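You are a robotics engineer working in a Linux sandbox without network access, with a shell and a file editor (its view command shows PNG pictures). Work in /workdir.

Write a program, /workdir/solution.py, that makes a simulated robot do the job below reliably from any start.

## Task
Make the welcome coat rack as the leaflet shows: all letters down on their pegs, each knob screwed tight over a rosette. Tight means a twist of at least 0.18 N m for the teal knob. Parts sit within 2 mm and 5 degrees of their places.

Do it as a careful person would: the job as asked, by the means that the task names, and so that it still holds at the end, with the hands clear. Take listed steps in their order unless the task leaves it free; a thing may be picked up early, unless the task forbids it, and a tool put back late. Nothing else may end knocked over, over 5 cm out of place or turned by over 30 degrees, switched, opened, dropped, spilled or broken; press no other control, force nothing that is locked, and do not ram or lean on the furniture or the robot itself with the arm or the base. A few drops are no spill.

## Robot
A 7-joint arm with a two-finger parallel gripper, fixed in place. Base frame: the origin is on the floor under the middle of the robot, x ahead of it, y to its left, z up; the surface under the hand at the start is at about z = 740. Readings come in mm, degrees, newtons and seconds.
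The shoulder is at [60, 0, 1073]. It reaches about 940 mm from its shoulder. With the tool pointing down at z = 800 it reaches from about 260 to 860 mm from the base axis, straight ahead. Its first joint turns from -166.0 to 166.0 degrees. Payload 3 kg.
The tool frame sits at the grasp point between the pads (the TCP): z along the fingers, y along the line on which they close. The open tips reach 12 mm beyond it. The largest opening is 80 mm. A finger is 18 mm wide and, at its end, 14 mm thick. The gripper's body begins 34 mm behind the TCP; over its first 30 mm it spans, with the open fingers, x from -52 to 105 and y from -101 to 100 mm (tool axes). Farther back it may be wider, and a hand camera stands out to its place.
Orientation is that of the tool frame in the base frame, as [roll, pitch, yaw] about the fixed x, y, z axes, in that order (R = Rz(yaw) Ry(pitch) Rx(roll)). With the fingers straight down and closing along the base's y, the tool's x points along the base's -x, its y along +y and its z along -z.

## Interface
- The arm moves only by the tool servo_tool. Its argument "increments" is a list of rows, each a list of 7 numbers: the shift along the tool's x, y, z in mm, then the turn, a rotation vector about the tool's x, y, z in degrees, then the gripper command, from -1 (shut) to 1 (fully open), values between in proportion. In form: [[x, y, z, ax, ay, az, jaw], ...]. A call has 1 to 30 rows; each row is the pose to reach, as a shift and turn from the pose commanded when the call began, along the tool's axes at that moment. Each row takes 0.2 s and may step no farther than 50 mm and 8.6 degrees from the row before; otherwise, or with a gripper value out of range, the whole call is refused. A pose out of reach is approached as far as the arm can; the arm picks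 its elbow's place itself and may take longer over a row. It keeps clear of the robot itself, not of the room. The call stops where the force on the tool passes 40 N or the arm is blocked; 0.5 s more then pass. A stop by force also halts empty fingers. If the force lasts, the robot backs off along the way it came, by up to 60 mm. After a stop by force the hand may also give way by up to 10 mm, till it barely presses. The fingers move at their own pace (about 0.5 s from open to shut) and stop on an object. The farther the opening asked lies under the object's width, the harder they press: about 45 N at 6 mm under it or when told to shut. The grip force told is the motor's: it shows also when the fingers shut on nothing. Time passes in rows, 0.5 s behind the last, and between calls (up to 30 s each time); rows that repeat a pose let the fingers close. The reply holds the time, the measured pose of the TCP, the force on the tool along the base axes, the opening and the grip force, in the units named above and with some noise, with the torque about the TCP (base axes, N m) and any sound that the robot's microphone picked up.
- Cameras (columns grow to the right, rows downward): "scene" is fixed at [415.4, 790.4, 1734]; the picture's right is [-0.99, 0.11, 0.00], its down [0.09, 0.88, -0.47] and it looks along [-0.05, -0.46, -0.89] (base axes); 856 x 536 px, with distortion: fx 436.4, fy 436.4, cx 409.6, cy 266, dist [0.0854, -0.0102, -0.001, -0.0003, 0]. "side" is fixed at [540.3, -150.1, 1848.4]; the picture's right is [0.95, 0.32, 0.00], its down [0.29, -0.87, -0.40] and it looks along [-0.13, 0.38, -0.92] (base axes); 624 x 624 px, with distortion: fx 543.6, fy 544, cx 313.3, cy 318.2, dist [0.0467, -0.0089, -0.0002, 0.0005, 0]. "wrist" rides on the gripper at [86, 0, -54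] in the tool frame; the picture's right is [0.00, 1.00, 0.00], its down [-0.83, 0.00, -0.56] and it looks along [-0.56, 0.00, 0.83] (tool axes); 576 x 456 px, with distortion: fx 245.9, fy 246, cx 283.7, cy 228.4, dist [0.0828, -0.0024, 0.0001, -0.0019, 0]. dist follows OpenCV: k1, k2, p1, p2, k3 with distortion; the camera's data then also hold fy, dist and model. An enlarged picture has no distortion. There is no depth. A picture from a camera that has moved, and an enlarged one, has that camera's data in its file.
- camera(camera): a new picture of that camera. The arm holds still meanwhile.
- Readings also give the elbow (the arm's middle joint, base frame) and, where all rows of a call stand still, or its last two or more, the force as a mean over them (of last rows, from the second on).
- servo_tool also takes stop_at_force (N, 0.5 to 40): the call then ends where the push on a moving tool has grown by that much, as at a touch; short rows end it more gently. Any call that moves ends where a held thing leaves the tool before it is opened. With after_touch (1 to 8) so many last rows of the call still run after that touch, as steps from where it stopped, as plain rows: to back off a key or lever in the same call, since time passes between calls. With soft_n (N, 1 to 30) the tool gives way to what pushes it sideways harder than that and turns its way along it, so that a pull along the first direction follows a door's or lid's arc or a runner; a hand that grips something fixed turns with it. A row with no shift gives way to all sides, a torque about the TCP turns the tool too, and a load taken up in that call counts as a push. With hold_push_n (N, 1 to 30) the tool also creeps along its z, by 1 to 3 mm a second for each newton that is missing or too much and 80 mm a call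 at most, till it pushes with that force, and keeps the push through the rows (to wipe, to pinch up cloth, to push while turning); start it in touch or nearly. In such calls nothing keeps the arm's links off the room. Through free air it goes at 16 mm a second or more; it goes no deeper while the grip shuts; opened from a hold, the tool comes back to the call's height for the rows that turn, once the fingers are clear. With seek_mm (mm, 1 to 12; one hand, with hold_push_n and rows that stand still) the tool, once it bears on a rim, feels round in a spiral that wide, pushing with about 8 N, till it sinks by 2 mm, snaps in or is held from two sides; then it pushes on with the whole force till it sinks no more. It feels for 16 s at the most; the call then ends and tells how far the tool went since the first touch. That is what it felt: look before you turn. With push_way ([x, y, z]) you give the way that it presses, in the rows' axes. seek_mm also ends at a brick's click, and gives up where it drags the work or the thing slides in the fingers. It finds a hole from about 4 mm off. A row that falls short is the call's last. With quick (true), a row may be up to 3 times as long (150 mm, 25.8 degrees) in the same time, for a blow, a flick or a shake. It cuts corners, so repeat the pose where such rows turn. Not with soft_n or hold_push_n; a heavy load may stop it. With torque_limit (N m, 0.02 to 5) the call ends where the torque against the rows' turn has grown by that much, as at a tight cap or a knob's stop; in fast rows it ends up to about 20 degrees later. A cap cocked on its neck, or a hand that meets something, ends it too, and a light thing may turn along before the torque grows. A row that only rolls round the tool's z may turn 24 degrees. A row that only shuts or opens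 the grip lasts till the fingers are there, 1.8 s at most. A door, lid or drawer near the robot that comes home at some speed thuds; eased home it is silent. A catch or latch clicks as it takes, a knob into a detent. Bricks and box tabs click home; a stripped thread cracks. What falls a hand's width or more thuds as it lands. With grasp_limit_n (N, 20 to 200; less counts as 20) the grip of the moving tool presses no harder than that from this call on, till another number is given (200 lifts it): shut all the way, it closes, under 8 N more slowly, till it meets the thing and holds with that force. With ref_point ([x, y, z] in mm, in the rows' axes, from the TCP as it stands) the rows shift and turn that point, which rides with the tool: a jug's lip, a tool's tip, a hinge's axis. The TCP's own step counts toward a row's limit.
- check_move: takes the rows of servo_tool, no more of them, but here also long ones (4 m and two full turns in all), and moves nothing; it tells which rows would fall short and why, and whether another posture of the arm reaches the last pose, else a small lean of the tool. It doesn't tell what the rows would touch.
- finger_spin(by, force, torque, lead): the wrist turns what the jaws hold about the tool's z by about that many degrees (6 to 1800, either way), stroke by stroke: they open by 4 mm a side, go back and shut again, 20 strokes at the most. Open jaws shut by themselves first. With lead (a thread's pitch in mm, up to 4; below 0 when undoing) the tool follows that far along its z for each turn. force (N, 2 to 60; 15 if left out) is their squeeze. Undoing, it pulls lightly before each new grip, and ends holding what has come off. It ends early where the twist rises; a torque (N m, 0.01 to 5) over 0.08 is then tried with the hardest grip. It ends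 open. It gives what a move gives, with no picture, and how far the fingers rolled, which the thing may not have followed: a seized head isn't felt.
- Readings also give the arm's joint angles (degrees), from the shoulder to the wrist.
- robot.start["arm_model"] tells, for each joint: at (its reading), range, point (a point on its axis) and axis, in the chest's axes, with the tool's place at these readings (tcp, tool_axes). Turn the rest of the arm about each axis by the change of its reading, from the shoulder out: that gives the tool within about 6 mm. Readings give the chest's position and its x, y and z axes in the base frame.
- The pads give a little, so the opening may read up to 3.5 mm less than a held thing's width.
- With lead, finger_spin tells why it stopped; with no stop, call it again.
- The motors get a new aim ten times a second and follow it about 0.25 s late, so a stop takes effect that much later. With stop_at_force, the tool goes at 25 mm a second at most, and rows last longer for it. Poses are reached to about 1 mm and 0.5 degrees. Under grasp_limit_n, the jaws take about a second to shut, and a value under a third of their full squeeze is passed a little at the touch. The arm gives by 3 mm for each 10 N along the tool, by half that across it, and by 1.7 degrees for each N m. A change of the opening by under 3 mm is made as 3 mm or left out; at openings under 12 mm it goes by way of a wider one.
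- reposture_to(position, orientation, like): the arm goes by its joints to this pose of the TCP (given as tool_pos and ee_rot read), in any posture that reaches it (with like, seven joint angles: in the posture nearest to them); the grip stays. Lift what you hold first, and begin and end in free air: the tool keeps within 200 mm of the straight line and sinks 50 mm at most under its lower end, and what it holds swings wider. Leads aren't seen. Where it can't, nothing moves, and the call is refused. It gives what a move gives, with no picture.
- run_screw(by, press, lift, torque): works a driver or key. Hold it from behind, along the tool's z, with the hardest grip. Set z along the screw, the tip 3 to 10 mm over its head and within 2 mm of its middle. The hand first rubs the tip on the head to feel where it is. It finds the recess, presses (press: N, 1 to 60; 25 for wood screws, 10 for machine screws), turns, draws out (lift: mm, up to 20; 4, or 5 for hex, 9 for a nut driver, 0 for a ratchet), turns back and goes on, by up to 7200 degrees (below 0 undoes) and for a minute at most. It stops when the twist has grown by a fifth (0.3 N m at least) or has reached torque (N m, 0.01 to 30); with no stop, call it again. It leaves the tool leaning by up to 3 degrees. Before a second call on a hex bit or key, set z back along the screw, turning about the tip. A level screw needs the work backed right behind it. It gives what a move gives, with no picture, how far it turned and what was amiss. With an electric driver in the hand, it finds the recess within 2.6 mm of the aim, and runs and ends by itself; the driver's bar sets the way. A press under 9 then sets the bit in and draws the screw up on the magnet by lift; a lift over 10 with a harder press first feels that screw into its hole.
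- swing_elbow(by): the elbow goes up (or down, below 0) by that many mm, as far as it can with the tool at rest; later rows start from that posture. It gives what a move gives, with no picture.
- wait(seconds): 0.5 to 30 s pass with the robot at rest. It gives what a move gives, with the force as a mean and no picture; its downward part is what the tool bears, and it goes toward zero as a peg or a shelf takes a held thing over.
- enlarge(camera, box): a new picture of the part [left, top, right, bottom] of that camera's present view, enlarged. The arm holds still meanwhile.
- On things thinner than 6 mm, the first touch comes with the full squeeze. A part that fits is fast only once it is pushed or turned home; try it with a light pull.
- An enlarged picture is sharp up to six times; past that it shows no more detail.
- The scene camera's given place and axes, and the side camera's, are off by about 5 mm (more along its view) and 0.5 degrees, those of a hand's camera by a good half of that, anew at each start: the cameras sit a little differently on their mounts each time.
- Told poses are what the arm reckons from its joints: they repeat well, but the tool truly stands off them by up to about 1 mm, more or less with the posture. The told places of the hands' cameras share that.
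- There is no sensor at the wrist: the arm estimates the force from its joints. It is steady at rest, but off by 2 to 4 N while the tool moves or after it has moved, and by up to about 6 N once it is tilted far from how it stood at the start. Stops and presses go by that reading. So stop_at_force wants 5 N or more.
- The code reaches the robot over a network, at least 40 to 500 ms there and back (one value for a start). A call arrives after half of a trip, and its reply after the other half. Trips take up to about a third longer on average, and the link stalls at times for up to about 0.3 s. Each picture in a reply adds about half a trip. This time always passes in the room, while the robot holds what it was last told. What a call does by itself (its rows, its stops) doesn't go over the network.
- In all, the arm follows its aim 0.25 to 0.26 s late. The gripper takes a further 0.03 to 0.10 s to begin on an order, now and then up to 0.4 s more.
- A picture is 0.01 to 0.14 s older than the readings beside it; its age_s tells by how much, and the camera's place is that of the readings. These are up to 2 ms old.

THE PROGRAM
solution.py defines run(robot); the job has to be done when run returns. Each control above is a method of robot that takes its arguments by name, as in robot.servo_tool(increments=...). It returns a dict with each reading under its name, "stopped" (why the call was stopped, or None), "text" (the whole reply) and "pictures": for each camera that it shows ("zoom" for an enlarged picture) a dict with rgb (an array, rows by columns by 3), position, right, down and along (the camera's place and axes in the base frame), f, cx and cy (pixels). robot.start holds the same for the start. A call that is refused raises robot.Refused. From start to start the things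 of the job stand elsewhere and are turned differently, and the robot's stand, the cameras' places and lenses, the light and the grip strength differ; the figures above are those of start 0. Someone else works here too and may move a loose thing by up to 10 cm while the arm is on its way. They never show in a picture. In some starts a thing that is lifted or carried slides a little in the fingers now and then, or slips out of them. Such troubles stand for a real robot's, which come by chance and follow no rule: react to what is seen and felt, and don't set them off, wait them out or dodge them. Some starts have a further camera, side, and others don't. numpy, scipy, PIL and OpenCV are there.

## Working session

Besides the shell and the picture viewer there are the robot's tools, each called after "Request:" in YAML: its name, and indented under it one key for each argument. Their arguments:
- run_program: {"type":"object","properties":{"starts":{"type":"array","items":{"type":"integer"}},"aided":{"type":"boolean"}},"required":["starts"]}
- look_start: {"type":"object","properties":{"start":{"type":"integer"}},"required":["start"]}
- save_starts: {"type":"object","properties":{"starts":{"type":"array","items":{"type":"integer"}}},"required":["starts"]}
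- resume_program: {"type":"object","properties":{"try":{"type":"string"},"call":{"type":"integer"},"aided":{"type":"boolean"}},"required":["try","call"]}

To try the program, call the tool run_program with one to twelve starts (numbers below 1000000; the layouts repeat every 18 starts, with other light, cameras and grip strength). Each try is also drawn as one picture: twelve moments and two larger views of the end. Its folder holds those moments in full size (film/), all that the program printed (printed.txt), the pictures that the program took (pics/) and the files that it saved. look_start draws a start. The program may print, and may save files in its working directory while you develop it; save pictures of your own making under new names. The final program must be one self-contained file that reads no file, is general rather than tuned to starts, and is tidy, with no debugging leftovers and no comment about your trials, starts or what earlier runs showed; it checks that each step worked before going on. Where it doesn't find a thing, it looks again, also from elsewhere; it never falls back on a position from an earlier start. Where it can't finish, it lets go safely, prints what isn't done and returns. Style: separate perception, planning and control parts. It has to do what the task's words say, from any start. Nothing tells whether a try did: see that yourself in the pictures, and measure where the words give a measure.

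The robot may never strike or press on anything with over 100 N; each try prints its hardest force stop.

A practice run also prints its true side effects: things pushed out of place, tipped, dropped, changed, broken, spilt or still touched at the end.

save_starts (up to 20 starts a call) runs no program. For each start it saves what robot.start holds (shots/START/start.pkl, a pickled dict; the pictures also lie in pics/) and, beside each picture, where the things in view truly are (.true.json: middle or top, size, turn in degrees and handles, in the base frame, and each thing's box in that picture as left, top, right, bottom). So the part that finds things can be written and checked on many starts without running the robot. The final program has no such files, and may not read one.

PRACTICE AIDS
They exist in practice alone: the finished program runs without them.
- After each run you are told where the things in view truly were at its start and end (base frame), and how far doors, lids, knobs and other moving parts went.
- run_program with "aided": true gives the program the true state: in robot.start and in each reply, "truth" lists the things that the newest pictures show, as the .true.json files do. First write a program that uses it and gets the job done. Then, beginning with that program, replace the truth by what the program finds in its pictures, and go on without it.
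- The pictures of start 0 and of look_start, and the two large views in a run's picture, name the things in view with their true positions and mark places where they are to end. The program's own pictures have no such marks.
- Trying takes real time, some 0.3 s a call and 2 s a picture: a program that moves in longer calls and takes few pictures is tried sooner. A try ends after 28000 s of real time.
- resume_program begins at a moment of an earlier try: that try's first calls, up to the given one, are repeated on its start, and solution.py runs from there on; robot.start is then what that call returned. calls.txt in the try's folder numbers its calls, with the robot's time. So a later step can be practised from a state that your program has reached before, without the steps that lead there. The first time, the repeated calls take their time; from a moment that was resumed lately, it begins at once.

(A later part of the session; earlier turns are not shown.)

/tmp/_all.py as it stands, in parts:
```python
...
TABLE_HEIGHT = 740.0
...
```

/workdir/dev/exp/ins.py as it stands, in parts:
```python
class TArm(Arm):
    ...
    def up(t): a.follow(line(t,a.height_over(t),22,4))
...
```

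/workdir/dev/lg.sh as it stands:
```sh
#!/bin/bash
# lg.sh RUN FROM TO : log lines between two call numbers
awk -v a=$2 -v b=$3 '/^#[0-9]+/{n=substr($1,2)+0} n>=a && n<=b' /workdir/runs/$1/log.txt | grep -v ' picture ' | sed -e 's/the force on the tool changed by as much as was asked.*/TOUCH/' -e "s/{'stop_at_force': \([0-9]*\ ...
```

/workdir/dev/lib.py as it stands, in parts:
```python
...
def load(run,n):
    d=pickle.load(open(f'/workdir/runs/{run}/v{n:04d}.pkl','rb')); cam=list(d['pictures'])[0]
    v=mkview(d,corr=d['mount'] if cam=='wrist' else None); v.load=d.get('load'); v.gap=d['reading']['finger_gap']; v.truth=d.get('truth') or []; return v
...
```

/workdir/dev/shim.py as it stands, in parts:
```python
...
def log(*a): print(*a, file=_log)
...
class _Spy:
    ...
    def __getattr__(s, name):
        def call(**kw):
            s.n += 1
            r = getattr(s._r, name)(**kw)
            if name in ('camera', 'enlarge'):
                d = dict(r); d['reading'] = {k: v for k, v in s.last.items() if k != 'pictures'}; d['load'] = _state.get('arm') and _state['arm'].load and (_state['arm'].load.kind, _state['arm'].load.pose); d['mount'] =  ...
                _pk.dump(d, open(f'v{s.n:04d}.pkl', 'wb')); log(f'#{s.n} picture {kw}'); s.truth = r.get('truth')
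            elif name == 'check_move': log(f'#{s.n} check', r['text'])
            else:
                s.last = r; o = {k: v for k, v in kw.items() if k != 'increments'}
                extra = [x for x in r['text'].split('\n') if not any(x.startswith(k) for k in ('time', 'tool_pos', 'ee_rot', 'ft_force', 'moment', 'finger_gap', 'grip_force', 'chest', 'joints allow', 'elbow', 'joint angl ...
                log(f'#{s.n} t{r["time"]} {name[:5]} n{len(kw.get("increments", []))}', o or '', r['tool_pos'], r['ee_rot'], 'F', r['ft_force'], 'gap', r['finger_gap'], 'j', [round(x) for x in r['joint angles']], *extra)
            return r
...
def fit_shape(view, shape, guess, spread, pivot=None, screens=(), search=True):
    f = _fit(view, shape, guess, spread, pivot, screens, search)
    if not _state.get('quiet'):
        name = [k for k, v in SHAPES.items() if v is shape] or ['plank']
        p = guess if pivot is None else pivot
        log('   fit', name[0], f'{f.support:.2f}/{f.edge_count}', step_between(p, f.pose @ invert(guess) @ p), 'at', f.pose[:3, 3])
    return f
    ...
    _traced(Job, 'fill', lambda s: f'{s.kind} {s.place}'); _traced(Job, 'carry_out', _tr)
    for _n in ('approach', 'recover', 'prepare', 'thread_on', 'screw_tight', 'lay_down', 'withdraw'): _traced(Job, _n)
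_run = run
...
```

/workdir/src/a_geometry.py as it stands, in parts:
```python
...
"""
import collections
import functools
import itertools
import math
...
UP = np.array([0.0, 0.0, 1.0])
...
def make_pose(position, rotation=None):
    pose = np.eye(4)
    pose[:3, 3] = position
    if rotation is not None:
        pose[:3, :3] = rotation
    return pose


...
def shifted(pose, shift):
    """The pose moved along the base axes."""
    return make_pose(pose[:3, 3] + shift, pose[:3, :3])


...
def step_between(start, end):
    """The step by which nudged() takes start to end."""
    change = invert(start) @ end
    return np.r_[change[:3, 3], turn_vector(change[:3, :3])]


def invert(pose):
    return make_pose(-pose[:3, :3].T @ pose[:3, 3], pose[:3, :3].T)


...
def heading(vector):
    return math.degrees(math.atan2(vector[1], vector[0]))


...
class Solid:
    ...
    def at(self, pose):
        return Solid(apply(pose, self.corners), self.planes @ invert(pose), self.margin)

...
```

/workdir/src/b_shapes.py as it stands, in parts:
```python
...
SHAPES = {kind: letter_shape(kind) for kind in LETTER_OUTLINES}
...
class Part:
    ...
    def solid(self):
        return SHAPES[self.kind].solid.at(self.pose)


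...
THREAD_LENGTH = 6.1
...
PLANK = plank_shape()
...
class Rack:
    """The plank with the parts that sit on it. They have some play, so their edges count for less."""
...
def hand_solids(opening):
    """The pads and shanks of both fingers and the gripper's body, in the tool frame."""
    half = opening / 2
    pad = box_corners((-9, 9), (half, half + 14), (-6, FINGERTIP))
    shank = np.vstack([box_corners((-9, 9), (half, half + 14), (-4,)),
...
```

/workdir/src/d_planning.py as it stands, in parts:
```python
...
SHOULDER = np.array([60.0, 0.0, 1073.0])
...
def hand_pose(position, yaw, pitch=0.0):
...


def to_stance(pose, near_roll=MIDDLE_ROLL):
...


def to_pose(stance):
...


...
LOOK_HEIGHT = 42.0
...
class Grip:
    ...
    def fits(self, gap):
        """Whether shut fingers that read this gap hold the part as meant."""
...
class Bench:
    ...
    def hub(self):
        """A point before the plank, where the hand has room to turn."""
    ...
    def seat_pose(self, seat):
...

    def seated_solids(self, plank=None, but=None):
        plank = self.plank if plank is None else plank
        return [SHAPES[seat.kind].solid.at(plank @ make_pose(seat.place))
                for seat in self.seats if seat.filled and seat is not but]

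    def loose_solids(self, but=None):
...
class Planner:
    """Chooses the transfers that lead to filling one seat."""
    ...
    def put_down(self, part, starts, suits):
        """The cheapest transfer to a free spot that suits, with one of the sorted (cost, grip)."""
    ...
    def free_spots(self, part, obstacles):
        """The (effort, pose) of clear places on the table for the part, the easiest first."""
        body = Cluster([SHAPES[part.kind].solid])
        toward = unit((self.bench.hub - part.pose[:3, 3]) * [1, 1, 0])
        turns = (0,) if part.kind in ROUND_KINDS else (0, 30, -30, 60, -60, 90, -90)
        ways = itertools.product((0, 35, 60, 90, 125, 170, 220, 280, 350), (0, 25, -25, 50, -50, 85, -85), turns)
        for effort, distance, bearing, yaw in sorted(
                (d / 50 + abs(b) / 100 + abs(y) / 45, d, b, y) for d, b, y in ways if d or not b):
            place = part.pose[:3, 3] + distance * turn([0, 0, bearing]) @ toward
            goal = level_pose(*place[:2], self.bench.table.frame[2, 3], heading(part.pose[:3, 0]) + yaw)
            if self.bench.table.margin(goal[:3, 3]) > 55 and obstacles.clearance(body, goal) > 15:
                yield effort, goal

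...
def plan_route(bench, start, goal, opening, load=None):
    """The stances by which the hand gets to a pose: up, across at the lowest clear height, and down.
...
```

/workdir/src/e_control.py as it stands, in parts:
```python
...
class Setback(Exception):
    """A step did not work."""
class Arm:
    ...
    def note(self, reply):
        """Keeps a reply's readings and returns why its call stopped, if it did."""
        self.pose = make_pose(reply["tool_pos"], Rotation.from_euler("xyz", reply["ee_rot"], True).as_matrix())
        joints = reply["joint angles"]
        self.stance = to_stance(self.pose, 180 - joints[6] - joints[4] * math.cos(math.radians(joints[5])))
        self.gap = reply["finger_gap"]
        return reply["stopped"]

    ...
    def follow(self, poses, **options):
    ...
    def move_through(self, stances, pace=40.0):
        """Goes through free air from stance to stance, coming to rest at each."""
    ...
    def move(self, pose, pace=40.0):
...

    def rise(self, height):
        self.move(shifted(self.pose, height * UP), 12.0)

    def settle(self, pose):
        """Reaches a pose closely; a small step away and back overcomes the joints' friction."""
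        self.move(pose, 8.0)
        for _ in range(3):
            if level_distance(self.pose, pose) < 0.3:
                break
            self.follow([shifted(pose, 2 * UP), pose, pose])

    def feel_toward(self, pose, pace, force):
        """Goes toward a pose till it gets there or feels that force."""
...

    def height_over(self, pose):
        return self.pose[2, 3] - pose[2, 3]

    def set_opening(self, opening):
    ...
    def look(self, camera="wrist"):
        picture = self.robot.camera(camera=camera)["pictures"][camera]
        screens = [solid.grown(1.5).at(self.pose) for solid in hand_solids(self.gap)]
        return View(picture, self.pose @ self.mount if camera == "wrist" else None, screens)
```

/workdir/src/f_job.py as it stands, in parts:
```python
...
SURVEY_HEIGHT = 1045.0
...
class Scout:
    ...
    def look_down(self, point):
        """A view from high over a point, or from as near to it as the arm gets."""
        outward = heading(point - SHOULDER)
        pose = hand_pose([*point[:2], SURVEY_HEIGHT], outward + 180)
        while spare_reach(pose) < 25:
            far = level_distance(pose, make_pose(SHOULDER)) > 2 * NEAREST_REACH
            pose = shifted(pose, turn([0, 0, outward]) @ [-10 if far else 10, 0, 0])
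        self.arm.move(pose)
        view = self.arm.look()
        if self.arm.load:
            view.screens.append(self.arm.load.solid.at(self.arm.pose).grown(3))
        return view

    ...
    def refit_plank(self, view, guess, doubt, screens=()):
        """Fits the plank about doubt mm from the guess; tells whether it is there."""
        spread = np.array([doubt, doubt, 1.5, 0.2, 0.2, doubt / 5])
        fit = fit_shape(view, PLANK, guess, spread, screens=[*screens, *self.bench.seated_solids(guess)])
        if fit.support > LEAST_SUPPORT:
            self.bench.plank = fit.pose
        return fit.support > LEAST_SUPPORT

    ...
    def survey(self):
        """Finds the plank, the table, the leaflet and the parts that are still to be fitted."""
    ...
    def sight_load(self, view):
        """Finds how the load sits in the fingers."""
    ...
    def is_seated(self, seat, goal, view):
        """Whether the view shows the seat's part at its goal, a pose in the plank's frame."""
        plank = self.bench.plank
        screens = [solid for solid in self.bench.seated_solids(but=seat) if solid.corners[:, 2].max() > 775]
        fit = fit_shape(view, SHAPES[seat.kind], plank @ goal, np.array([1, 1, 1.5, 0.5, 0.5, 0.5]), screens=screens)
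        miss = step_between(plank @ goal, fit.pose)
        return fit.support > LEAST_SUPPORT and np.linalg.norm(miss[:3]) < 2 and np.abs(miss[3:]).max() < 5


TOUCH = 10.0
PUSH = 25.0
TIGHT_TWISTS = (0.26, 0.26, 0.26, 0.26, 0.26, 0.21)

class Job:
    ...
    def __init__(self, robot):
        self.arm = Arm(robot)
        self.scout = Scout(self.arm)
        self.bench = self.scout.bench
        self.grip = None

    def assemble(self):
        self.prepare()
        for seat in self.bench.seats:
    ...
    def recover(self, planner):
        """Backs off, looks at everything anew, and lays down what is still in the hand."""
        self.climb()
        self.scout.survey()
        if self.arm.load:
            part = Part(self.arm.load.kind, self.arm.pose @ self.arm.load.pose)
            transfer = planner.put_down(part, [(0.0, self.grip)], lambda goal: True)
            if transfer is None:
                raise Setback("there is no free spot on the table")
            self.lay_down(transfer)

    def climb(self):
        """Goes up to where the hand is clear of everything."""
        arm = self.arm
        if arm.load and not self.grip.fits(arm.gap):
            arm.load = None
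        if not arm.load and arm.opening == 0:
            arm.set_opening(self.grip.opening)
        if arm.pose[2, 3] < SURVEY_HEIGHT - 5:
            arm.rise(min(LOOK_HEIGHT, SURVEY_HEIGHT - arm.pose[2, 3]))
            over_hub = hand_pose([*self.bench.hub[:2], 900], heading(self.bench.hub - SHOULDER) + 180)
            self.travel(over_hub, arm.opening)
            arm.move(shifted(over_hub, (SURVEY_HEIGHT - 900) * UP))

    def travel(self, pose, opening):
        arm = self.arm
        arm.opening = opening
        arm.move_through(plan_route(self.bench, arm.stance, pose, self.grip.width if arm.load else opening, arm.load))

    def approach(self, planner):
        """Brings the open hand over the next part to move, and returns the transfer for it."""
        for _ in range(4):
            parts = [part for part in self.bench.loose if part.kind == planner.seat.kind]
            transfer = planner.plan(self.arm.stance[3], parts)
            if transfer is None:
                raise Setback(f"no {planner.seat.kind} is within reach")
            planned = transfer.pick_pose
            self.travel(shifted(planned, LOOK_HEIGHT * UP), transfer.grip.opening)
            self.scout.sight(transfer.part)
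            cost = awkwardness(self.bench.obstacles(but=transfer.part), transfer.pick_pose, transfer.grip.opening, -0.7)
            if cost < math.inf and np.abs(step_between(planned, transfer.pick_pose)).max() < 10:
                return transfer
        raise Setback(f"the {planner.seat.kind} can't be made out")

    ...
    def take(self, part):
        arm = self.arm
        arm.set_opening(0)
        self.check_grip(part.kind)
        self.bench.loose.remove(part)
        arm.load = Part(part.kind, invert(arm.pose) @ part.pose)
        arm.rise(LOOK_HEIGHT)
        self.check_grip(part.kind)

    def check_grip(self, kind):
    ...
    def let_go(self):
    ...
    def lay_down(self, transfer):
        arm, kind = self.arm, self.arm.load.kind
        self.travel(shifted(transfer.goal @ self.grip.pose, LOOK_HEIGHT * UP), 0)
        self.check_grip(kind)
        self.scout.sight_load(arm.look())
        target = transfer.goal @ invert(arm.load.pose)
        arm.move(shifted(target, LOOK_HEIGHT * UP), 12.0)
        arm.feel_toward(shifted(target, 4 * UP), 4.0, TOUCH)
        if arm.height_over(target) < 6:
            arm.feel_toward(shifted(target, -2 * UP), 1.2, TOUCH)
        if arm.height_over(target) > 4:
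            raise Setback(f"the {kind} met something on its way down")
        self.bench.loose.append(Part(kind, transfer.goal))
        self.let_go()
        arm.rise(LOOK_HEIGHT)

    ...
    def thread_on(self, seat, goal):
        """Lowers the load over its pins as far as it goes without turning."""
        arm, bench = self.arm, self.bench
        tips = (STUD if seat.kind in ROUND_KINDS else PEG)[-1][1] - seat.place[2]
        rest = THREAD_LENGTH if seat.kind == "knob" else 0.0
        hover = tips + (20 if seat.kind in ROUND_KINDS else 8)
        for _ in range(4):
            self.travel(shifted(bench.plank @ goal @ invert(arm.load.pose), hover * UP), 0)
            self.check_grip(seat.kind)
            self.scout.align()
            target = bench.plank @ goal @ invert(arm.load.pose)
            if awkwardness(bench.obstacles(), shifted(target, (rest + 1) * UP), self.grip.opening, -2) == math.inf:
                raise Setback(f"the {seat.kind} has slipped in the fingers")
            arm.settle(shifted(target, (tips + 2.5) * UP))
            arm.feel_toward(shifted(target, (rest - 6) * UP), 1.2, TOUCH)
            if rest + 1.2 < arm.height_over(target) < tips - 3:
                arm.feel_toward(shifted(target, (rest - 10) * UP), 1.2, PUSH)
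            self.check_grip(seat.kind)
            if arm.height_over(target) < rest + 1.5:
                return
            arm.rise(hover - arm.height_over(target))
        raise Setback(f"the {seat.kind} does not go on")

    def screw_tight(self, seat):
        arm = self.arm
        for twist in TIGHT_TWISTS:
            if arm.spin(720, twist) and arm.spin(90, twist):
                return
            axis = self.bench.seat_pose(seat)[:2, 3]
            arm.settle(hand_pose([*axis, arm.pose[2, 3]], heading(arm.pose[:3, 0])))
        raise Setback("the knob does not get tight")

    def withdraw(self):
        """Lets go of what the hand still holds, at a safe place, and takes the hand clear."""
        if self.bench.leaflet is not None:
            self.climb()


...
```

```bash
cd /workdir && dev/lg.sh 014_start5 0 100 420
```

```text
#1 t151.4 n8  [411.8 449.3 795.0] [-179.1 0.5 135.6] F [-0.1 1.5 0.3] gap 55.6 j [53 31 -1 121 0 29 96]
  e [-0.2  0.  -0.1  0.   0.   0. ]
#2 t153.8 n8  [411.7 449.1 795.2] [-179.1 0.5 135.6] F [0.3 1.7 1.0] gap 55.6 j [53 30 -1 121 0 29 96]
  e [-0.3 -0.2  0.1  0.   0.   0. ]
#3 t156.2 n8  [411.7 449.0 795.1] [-179.1 0.5 135.6] F [0.3 1.2 0.4] gap 55.6 j [53 31 -1 121 0 29 96]
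  e [-0.3 -0.3  0.   0.   0.   0. ]
#4 t158.5 n8  [411.8 449.1 795.3] [-179.1 0.5 135.6] F [0.9 1.7 1.6] gap 55.6 j [53 30 -1 121 0 29 96]
  e [-0.2 -0.2  0.2  0.   0.   0. ]
#5 t160.9 n8  [411.8 448.9 795.0] [-179.1 0.5 135.6] F [-0.1 1.9 0.1] gap 55.6 j [53 31 -1 121 0 29 96]
  e [-0.2 -0.4 -0.1  0.   0.   0. ]
#6 t162.2 n3  [411.8 448.9 795.1] [-179.1 0.5 135.6] F [-0.2 1.9 0.1] gap 55.6 j [53 30 -1 121 0 29 96]
  still e [-0.2 -0.4  0.   0.   0.   0. ]
#7 t163.6 n3  [411.8 448.9 795.1] [-179.1 0.5 135.6] F [-0.2 1.9 0.2] gap 55.6 j [53 30 -1 121 0 29 96]
  still e [-0.2 -0.4  0.   0.   0.   0. ]
#8 t165.0 n3  [411.8 448.9 795.1] [-179.1 0.5 135.6] F [-0.1 1.8 0.2] gap 55.6 j [53 30 -1 121 0 29 96]
  still e [-0.2 -0.4  0.   0.   0.   0. ]
#9 t166.3 n3  [411.4 449.4 799.1] [-179.1 0.5 135.6] F [0.8 1.7 -1.3] gap 55.6 j [53 30 -1 121 0 30 96]
SEEK (0 0)
#10 t169.3 n25 f [412.0 449.5 791.6] [-179.1 0.5 135.6] F [1.5 0.3 0.5] gap 55.6 j [53 31 -1 121 0 29 96] stopped in row 11: TOUCH
   height 14.5 [ 0.   0.2 14.5  0.   0.   0. ]
#11 t172.4 n5 {'hold_push_n': 15 'seek_mm': 4} [411.8 448.6 776.6] [-179.7 0.6 135.7] F [-0.8 2.0 0.4] gap 55.6 j [53 33 -1 121 0 26 96] the tool went since the first touch: [-0.2 -0.9 -14.9] stopped in row 5: it sank and bears again or is held from two sides
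   height -0.5 [-0.2 -0.7 -0.5 -0.6 -0.1 -0.1]
#12 t174.6 n7  [411.9 449.1 798.8] [-179.7 0.6 135.6] F [1.1 0.8 -1.3] gap 55.6 j [53 30 -1 122 0 29 96]
#13 t175.8 n2  [411.8 450.1 798.5] [-179.0 0.6 135.7] F [1.4 0.5 -0.4] gap 55.6 j [53 30 -1 121 0 30 96]
SEEK (0 0.6)
#14 t178.5 n25 f [412.8 450.9 792.0] [-179.3 0.5 135.6] F [-0.3 0.1 1.3] gap 55.6 j [53 31 -1 121 0 29 96] stopped in row 10: TOUCH
   height 14.9 [ 0.8  1.6 14.9 -0.2 -0.   0. ]
#15 t184.6 n5 {'hold_push_n': 15 'seek_mm': 4} [411.6 448.5 776.3] [-179.5 0.3 135.6] F [0.7 0.2 1.2] gap 55.6 j [53 33 -1 121 1 26 96] the tool went since the first touch: [-1.2 -2.4 -15.8] stopped in row 5: it sank and bears again or is held from two sides
   height -0.8 [-0.4 -0.8 -0.8 -0.4  0.2 -0. ]
#16 t186.7 n7  [411.5 448.7 798.9] [-179.5 0.3 135.6] F [-0.3 1.1 -0.9] gap 55.6 j [53 30 -1 122 0 29 96]
#17 t187.9 n2  [413.9 449.6 798.8] [-179.1 0.7 135.6] F [-1.1 1.1 0.2] gap 55.6 j [53 30 -1 121 0 30 96]
SEEK (1.5 0)
#18 t190.9 n25 f [413.7 450.5 791.7] [-179.6 0.6 135.7] F [0.1 1.0 1.1] gap 55.6 j [53 31 -1 121 0 28 96] stopped in row 11: TOUCH
   height 14.6 [ 1.7  1.2 14.6 -0.5 -0.1 -0.1]
#19 t197.2 n5 {'hold_push_n': 15 'seek_mm': 4} [411.6 448.5 775.9] [-179.6 0.3 135.2] F [1.0 2.9 0.5] gap 55.6 j [53 33 -1 121 1 26 96] the tool went since the first touch: [-2.3 -1.6 -15.8] stopped in row 5: it sank and bears again or is held from two sides
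   height -1.2 [-0.4 -0.8 -1.2 -0.5  0.2  0.4]
#20 t199.4 n7  [411.5 448.9 799.2] [-179.6 0.4 135.2] F [1.6 1.9 -0.6] gap 55.6 j [53 30 -1 122 1 29 96]
#21 t200.6 n2  [410.6 451.5 798.7] [-179.3 0.7 135.7] F [0.5 1.1 -0.3] gap 55.6 j [54 30 -2 121 0 29 97]
SEEK (-1.5 2)
#22 t203.7 n25 f [411.1 452.2 791.3] [-179.7 0.7 135.6] F [0.8 1.7 1.0] gap 55.6 j [54 31 -2 121 0 28 97] stopped in row 12: TOUCH
   height 14.2 [-0.9  2.9 14.2 -0.6 -0.2  0. ]
#23 t209.6 n5 {'hold_push_n': 15 'seek_mm': 4} [410.6 448.7 775.2] [-179.7 0.6 136.0] F [0.8 -0.4 0.8] gap 55.6 j [54 33 -1 121 0 26 96] the tool went since the first touch: [-0.6 -3.6 -15.8] stopped in row 5: it sank and bears again or is held from two sides
   height -1.9 [-1.4 -0.6 -1.9 -0.6 -0.1 -0.4]
#24 t211.8 n7  [410.8 449.2 799.6] [-179.7 0.6 136.0] F [0.7 -0.7 -0.6] gap 55.6 j [54 30 -2 122 0 29 96]
#25 t212.9 n2  [412.6 446.6 799.3] [-178.9 0.6 135.5] F [0.6 0.9 -1.0] gap 55.6 j [53 30 -2 122 1 30 96]
SEEK (0 -3)
#26 t216.3 n25 f [413.1 446.8 790.7] [-179.5 0.5 135.5] F [0.9 0.3 0.6] gap 55.6 j [53 31 -2 122 1 28 96] stopped in row 13: TOUCH
   height 13.6 [ 1.1 -2.5 13.6 -0.4  0.   0.1]
#27 t223.1 n5 {'hold_push_n': 15 'seek_mm': 4} [411.0 448.8 774.9] [-179.6 0.3 135.5] F [0.3 1.4 -0.7] gap 55.6 j [54 33 -1 121 1 26 96] the tool went since the first touch: [-2.6 1.7 -15.8] stopped in row 5: it sank and bears again or is held from two sides
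   height -2.2 [-1.  -0.5 -2.2 -0.5  0.2  0.1]
#28 t225.5 n8  [411.3 449.2 798.4] [-179.6 0.3 135.5] F [0.1 1.4 -2.4] gap 55.6 j [54 30 -2 122 1 29 96]
#29 t226.7 n2  [412.0 450.6 799.3] [-179.2 0.7 135.5] F [-0.3 0.6 -1.2] gap 55.6 j [54 30 -2 121 1 30 96]
SOFT (0 0.6)
#30 t230.4 n25 {'stop_at_force': 20 'soft_n': 2} [413.0 450.8 790.5] [-179.5 0.2 135.4] F [0.2 0.4 1.5] gap 55.6 j [53 31 -1 121 1 28 96] stopped in row 15: TOUCH
   height 13.4 [ 1.   1.5 13.4 -0.4  0.3  0.2]
#31 t232.0 n4  [412.7 450.7 798.1] [-179.5 0.2 135.4] F [1.0 2.1 -1.2] gap 55.6 j [53 30 -1 121 1 29 96]
#32 t233.2 n2  [412.6 449.9 799.4] [-179.2 0.5 135.4] F [0.9 2.6 -1.2] gap 55.6 j [54 30 -2 121 1 30 96]
SOFT (1.2 0)
#33 t237.0 n25 {'stop_at_force': 20 'soft_n': 2} [412.5 450.3 790.0] [179.7 -0.7 137.1] F [0.9 1.7 1.2] gap 55.6 j [52 31 0 122 2 27 93] stopped in row 15: TOUCH
   height 12.9 [ 0.5   1.   12.9  -1.2   1.19 -1.51]
#34 t238.5 n4  [412.6 450.2 799.0] [179.7 -0.7 137.1] F [0.3 1.1 -0.9] gap 55.6 j [52 30 0 122 2 28 93]
#35 t239.7 n2  [411.4 449.4 798.7] [-179.2 0.3 135.6] F [1.1 1.6 -0.6] gap 55.6 j [54 30 -2 121 1 29 96]
SOFT (-1.2 0)
#36 t245.5 n25 {'stop_at_force': 20 'soft_n': 2} [410.7 448.2 775.4] [179.2 0.3 135.9] F [2.5 3.1 2.8] gap 55.6 j [54 33 -1 122 1 24 96]
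   height -1.7 [-1.3 -1.1 -1.7 -1.7  0.2 -0.3]
#37 t247.6 n7  [409.4 447.5 797.9] [179.2 0.3 136.0] F [1.3 1.0 -1.8] gap 55.6 j [54 30 -2 123 1 26 96]
#38 t248.8 n2  [410.7 447.5 797.7] [-179.4 0.3 135.5] F [0.4 0.7 -0.8] gap 55.6 j [54 30 -2 122 1 29 96]
SOFT (0 -1.4)
#39 t254.6 n25 {'stop_at_force': 20 'soft_n': 2} [409.9 447.8 775.5] [-178.7 0.7 135.8] F [2.1 3.3 4.5] gap 55.6 j [54 33 -2 121 1 28 96]
   height -1.6 [-2.1 -1.5 -1.6  0.4 -0.2 -0.2]
#40 t256.7 n7  [409.3 446.3 797.7] [-178.2 0.8 135.9] F [-0.7 0.7 -0.7] gap 55.6 j [54 30 -2 121 1 30 96]
#41 t258.9 n7  [408.8 446.3 897.7] [-178.3 0.8 135.9] F [-0.5 1.9 -0.2] gap 55.6 j [54 18 -2 122 0 42 96]
#42 t263.1 n17  [434.7 299.1 899.5] [-179.8 -0.3 -141.5] F [0.4 2.0 -0.5] gap 55.6 j [36 5 2 141 -1 34 1]
#43 t265.3 repos n0 {'position': [435.0 300.0 900.0] 'orientation': [179.99999999999997 1.2722218725854067e-14 -141.34019174590995] 'like': [83.65980825409008 10 -50 135 5 40 0]} [435.2 300.0 900.1] [-179.8 -0.4 -141.5] F [-0.1 1.1 -1.8] gap 55.6 j [80 7 -41 141 8 35 -5]
   miss [-0.16 -0.12 -0.1   0.2   0.4   0.16]
#44 t267.5 repos n0 {'position': [435.0 300.0 900.0] 'orientation': [179.99999999999997 1.2722218725854067e-14 -141.34019174590995] 'like': [38.65980825409009 10 0 135 0 40 0]} [434.8 300.0 899.9] [179.9 0.2 -141.4] F [0.6 1.0 -0.9] gap 55.6 j [39 5 0 141 0 34 0]
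   miss [ 0.16  0.12  0.1  -0.1  -0.2   0.06]
#45 t269.4 repos n0 {'position': [300.0 300.0 1045.0] 'orientation': [-180.0 0.0 -135.0] 'like': [45 -25 0 150 0 55 0]} [299.9 299.4 1045.6] [179.9 0.0 -135.3] F [1.8 1.2 -1.0] gap 55.6 j [46 -27 5 150 3 57 4]
   miss [ 0.49 -0.35 -0.6  -0.1  -0.    0.3 ]
#46 t272.1 repos n0 {'position': [400.0 -100.0 1045.0] 'orientation': [180.0 0.0 164.00000000000003] 'like': [-16 -25 0 150 0 55 0]} [400.0 -100.2 1045.2] [179.9 0.0 164.2] F [1.5 2.1 0.4] gap 55.6 j [-16 -33 0 155 0 58 0]
   miss [-0.06 -0.19 -0.2  -0.1   0.   -0.2 ]
#47 t276.6 repos n0 {'position': [480.0 0.0 900.0] 'orientation': [180.0 0.0 -30.000000000000043] 'like': [0 10 0 130 0 40 -150]} [479.6 0.4 899.7] [180.0 -0.1 -30.1] F [1.2 1.0 0.8] gap 55.6 j [4 -4 -4 152 0 31 -149]
   miss [-0.55 -0.15  0.3  -0.    0.1   0.1 ]
```

```bash
cd /workdir && cp -r src /tmp/src_v1 && python3 - <<'EOF'
import re
def sub(path, old, new):
    s=open(path).read(); assert s.count(old)==1,(path,old,s.count(old)); open(path,'w').write(s.replace(old,new))
sub('src/a_geometry.py','import collections\n','import collections\nimport contextlib\n')
e='src/e_control.py'
sub(e,'''        self.gap = reply["finger_gap"]
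''','''        self.elbow_aside = abs(joints[2]) > 45
        self.gap = reply["finger_gap"]
''')
sub(e,'''    def rise(self, height):''','''    def swing_to(self, pose):
        """Goes through wide free air by the joints, to the posture that has the elbow straight up."""
        like = [heading(pose[:3, 3] - SHOULDER), 0, 0, 130, 0, 50, 180 - to_stance(pose)[3]]
        angles = Rotation.from_matrix(pose[:3, :3]).as_euler("xyz", True)
        with contextlib.suppress(self.robot.Refused):
            self.note(self.robot.reposture_to(position=pose[:3, 3].tolist(), orientation=angles.tolist(), like=like))
        if np.abs(step_between(self.pose, pose)).max() > 3:
            self.move(pose)

    def rise(self, height):''')
sub(e,'''    def height_over(self, pose):''','''    def seek_hole(self):
        """Feels round for the way in, from where the load bears on its pins, and pushes it home."""
        self.follow([self.pose] * 5, hold_push_n=15, seek_mm=4)

    def height_over(self, pose):''')
sub(e,'hand_solids(self.gap)]','hand_solids(self.gap + 4.5)]')
d='src/d_planning.py'
sub(d,'''    def seated_solids(self, plank=None, but=None):
        plank = self.plank if plank is None else plank
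        return [SHAPES[seat.kind].solid.at(plank @ make_pose(seat.place))
                for seat in self.seats if seat.filled and seat is not but]
''','''    def seated_solids(self, beside=None):
        """The parts on the plank; given a seat, only those on other pins."""
        return [SHAPES[seat.kind].solid.at(self.seat_pose(seat)) for seat in self.seats
                if seat.filled and not (beside and seat.place[:2] == beside.place[:2])]
''')
sub(d,'''        ways = itertools.product((0, 35, 60, 90, 125, 170, 220, 280, 350), (0, 25, -25, 50, -50, 85, -85), turns)
''','''        bearings = (0, 25, -25, 50, -50, 85, -85, 125, -125, 180)
        ways = itertools.product((0, 35, 60, 90, 125, 170, 220, 280, 350), bearings, turns)
''')
f='src/f_job.py'
sub(f,'''        self.arm.move(pose)
        view = self.arm.look()''','''        self.arm.swing_to(pose)
        view = self.arm.look()''')
sub(f,'''        fit = fit_shape(view, PLANK, guess, spread, screens=[*screens, *self.bench.seated_solids(guess)])
''','''        rack = Rack([seat for seat in self.bench.seats if seat.filled])
        fit = fit_shape(view, rack, guess, spread, screens=screens)
''')
sub(f,'''        screens = [solid for solid in self.bench.seated_solids(but=seat) if solid.corners[:, 2].max() > 775]
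''','''        screens = self.bench.seated_solids(beside=seat)
''')
sub(f,'''PUSH = 25.0
''','''PARK_HEIGHT = 900.0
''')
sub(f,'''        self.grip = None

''','''        self.grip = None
        self.taken_from = None

''')
sub(f,'''        self.climb()
        self.scout.survey()
        if self.arm.load:
            part = Part(self.arm.load.kind, self.arm.pose @ self.arm.load.pose)
            transfer = planner.put_down(part, [(0.0, self.grip)], lambda goal: True)
            if transfer is None:
                raise Setback("there is no free spot on the table")
            self.lay_down(transfer)

    def climb(self):
        """Goes up to where the hand is clear of everything."""
        arm = self.arm
        if arm.load and not self.grip.fits(arm.gap):
            arm.load = None
        if not arm.load and arm.opening == 0:
            arm.set_opening(self.grip.opening)
        if arm.pose[2, 3] < SURVEY_HEIGHT - 5:
            arm.rise(min(LOOK_HEIGHT, SURVEY_HEIGHT - arm.pose[2, 3]))
            over_hub = hand_pose([*self.bench.hub[:2], 900], heading(self.bench.hub - SHOULDER) + 180)
            self.travel(over_hub, arm.opening)
            arm.move(shifted(over_hub, (SURVEY_HEIGHT - 900) * UP))

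    def travel(self, pose, opening):
        arm = self.arm
        arm.opening = opening
        arm.move_through(plan_route(self.bench, arm.stance, pose, self.grip.width if arm.load else opening, arm.load))
''','''        self.back_off()
        self.scout.survey()
        if self.arm.load:
            self.put_back(planner)

    def put_back(self, planner):
        part = Part(self.arm.load.kind, self.taken_from)
        transfer = planner.put_down(part, [(0.0, self.grip)], lambda goal: True)
        if transfer is None:
            raise Setback("there is no free spot on the table")
        self.lay_down(transfer)

    def back_off(self):
        """Goes up to where the hand is clear of everything."""
        arm = self.arm
        if arm.load and not self.grip.fits(arm.gap):
            arm.load = None
        if not arm.load and arm.opening == 0:
            arm.set_opening(self.grip.opening)
        if arm.pose[2, 3] < PARK_HEIGHT - LOOK_HEIGHT:
            arm.rise(LOOK_HEIGHT)
        self.park(180)

    def park(self, roll):
        """Brings the hand over the hub at that roll, with the elbow straight up."""
        def over_hub(angle):
            return to_pose(np.r_[self.bench.hub[:2], PARK_HEIGHT, np.clip(angle, 75, 375), 0, 0])

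        if self.arm.pose[2, 3] < SURVEY_HEIGHT - 20:
            self.follow_route(over_hub(self.arm.stance[3]))
        self.arm.swing_to(over_hub(roll))

    def follow_route(self, pose):
        arm = self.arm
        opening = self.grip.width if arm.load else arm.opening
        arm.move_through(plan_route(self.bench, arm.stance, pose, opening, arm.load))

    def travel(self, pose):
        if self.arm.elbow_aside or self.arm.pose[2, 3] > SURVEY_HEIGHT - 20:
            self.park(to_stance(pose)[3])
        self.follow_route(pose)
''')
sub(f,'''            self.travel(shifted(planned, LOOK_HEIGHT * UP), transfer.grip.opening)
''','''            self.arm.opening = transfer.grip.opening
            self.travel(shifted(planned, LOOK_HEIGHT * UP))
''')
sub(f,'''        self.bench.loose.remove(part)
''','''        self.bench.loose.remove(part)
        self.taken_from = part.pose
''')
sub(f,'''        self.travel(shifted(transfer.goal @ self.grip.pose, LOOK_HEIGHT * UP), 0)
        self.check_grip(kind)
        self.scout.sight_load(arm.look())
''','''        self.travel(shifted(transfer.goal @ self.grip.pose, LOOK_HEIGHT * UP))
        self.check_grip(kind)
        with contextlib.suppress(Setback):
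            self.scout.sight_load(arm.look())
''')
sub(f,'''        if arm.height_over(target) > 4:
            raise Setback(f"the {kind} met''','''        if arm.height_over(target) > 12:
            raise Setback(f"the {kind} met''')
sub(f,'''        for _ in range(4):
            self.travel(shifted(bench.plank @ goal @ invert(arm.load.pose), hover * UP), 0)
''','''        for _ in range(3):
            self.travel(shifted(bench.plank @ goal @ invert(arm.load.pose), hover * UP))
''')
sub(f,'''            if rest + 1.2 < arm.height_over(target) < tips - 3:
                arm.feel_toward(shifted(target, (rest - 10) * UP), 1.2, PUSH)
            self.check_grip(seat.kind)
            if arm.height_over(target) < rest + 1.5:
''','''            if rest + 1.2 < arm.height_over(target) < tips + 1.5:
                arm.seek_hole()
            self.check_grip(seat.kind)
            if -3 < arm.height_over(target) - rest < 1.5:
''')
sub(f,'''            axis = self.bench.seat_pose(seat)[:2, 3]
            arm.settle(hand_pose([*axis, arm.pose[2, 3]], heading(arm.pose[:3, 0])))
''','''            centre = (self.bench.seat_pose(seat) @ self.grip.pose)[:3, 3]
            arm.settle(hand_pose(centre + THREAD_LENGTH / 3 * UP, heading(arm.pose[:3, 0])))
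''')
sub(f,'''        if self.bench.leaflet is not None:
            self.climb()
''','''        arm = self.arm
        if self.bench.leaflet is None:
            return
        with contextlib.suppress(Setback):
            self.back_off()
            if arm.load:
                self.put_back(Planner(self.bench, None))
        with contextlib.suppress(Setback):
            if arm.load:
                arm.feel_toward(shifted(arm.pose, (TABLE_HEIGHT - arm.pose[2, 3]) * UP), 4.0, TOUCH)
                self.let_go()
                self.back_off()
''')
EOF
python3 - <<'EOF'
s=open('/workdir/dev/shim.py').read()
s=s.replace("o = {k: v for k, v in kw.items() if k != 'increments'}","o = {k: v for k, v in kw.items() if k not in ('increments', 'position', 'orientation', 'like')}")
s=s.replace("            r = getattr(s._r, name)(**kw)\n","            try: r = getattr(s._r, name)(**kw)\n            except s.Refused as e: log('REFUSED', name, e); print('refused', name); s.n -= 1; raise\n")
s=s.replace("'lay_down', 'withdraw')","'lay_down', 'withdraw', 'park')")
open('/workdir/dev/shim.py','w').write(s)
EOF
./build.sh dev; cat dev/dig.py; cat dev/t_plan.py; cat dev/t_hook.py
```

```text
1696 solution.py
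import sys,re,collections
for f in sys.argv[1:]:
    L=open(f+'/log.txt').read().split('\n'); sup=collections.defaultdict(list); phase=''; out=[]
    for l in L:
        m=re.match(r'>> (\w+)',l)
        if m: phase=m[1]
        if l.startswith('>> carry_out') and ' seat ' not in l: out.append(l[13:])
        m=re.match(r'   fit (\w+) ([\d.]+)/(\d+)',l)
        if m and not (phase=='approach' and m[1] in('O','rosette')): sup[(phase[:4],m[1] if m[1] in('plank','knob','rosette') else 'let')].append(float(m[2]))
        if l.startswith('!!'): out.append(l)
        if 'finge' in l and l.startswith('#'): out.append(re.sub(r'.*?finge n0 \{.*?(\d+).*torque\': ([\d.]+)\} \[.*?, .*?, (.*?)\].*rolled: ([\d.]+).*?(stopped|$).*',r'   spin \1 \2 z\3 r\4 \5',l))
    print(f,'thread tries',sum('25.0}' in l for l in L),{f'{k[0]}:{k[1]}':min(v) for k,v in sup.items()})
    s=''
    for o in out: s+=o[7:]+';' if o.startswith('   spin') else '\n  '+o+'\n  '
    print('  '+re.sub(r'\n\s*\n','\n',s))
from lib import *
mo=pickle.load(open('mount.pkl','rb')); fu=pickle.load(open('furn.pkl','rb'))
def bench_of(s):
    m,pl=mo[s]; tf,half,leaf=fu[s]
    return Bench(pl,table=Table(tf,half),leaflet=leaf,loose=[Part(k,level_pose(c[0],c[1],740,y)) for k,c,y in things(s) if k!='plank'])
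def simulate(b,routes=False):
    roll=180; line=[]; st=to_stance(hand_pose(apply(b.plank,[0,-100,200]),heading(b.plank[:3,0])-90)); worst=99
    for seat in b.seats:
        P=Planner(b,seat)
        for k in range(5):
            t=P.plan(st[3],[p for p in b.loose if p.kind==seat.kind])
            if t is None: line.append(f'!!{seat.kind}'); seat.filled=True; break
            pk=to_stance(t.pick_pose); en=to_stance(t.goal@t.grip.pose)
            if routes:
                for a,g,load in ((st,shifted(t.pick_pose,LOOK_HEIGHT*UP),None),(pk+[0,0,42,0,0,0],shifted(t.goal@t.grip.pose,(42 if not t.seat else 30 if t.part.kind!='rosette' else 40)*UP),Part(t.part.kind,invert(t.grip.pose)))):
                    if load and t.grip.hooks: continue
                    if load: b.loose.remove(t.part)
                    r=plan_route(b,a,g,t.grip.opening,load); hand=Cluster(hand_solids(t.grip.opening)+HAND_FITTINGS+([load.solid] if load else [])); ob=b.obstacles()
                    c=min(clearance(ob,hand,p) for u,v in zip([a]+r,r) for p in glide(u,v,10)); worst=min(worst,c)
                    if c<4: line.append(f'[route {c:.0f} n{len(r)}]')
                    if load: b.loose.append(t.part)
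            st=en+[0,0,42,0,0,0]
            if t.seat: 
                b.loose.remove(t.part); seat.filled=True; line.append(f'{seat.kind[0]}{t.cost:.0f}'); break
            line.append(f'<{t.part.kind[0]}{"HOOK"*t.grip.hooks} p{-pk[5]:.0f} r{pk[3]:.0f}>{en[3]:.0f} R{np.linalg.norm(pk[:2]):.0f}>{np.linalg.norm(en[:2]):.0f} d{level_distance(t.part.pose,t.goal):.0f} c{t.cost:.0f}>'); t.part.pose=t.goal
    return line,worst
if __name__=='__main__':
  for s in map(int,sys.argv[1:]):
    t0=time.time(); line,w=simulate(bench_of(s),True); print(s,'%.0fs'%(time.time()-t0),' '.join(line),'worst %.0f'%w)
from t_map import *
ims=[]
for s,k in ((1,'E'),(16,'E')):
    b=bench_of(s); p=max((p for p in b.loose if p.kind==k),key=lambda p:np.linalg.norm(p.pose[:2,3]-SHOULDER[:2]))
    b.loose=[p]; ob=b.obstacles(but=p); body=Cluster([SHAPES[k].solid]); out=heading(p.pose[:3,3]-SHOULDER); allr=[]
    for bearing in (0,25,-25,50,-50,-75):
        pull=-turn([0,0,out+bearing])[:,0]; rows=[]
        for g in make_hooks(k,pull@p.pose[:3,:3]):
            T=p.pose@g.pose; st=to_stance(T); r=(spare_reach(T),spare_roll(T),ob.clearance(hand_cluster(80.),T),ob.clearance(WRIST,wrist_frame(T)),clearance(ob,hand_cluster(80.),shifted(T,42*UP)),clearance(ob,hand_cluster(80.),shifted(T,20*pull)))
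            rows.append((min(r[:5]),*r,st[3],-st[5])); allr.append((min(r[:5]),T))
        print(s,bearing,[int(ob.clearance(body,shifted(p.pose,d*pull))) for d in (0,20,40)],[tuple(int(x) for x in r[1:]) for r in sorted(rows,reverse=True)[:2]])
    T=max(allr,key=lambda x:x[0])[1]
    ims.append(draw(b,[x.at(T).corners for x in hand_solids(80)+HAND_FITTINGS]+[apply(wrist_frame(T),WRIST.corners)]))
mont(ims,2,900,640,'/tmp/m.png')
```

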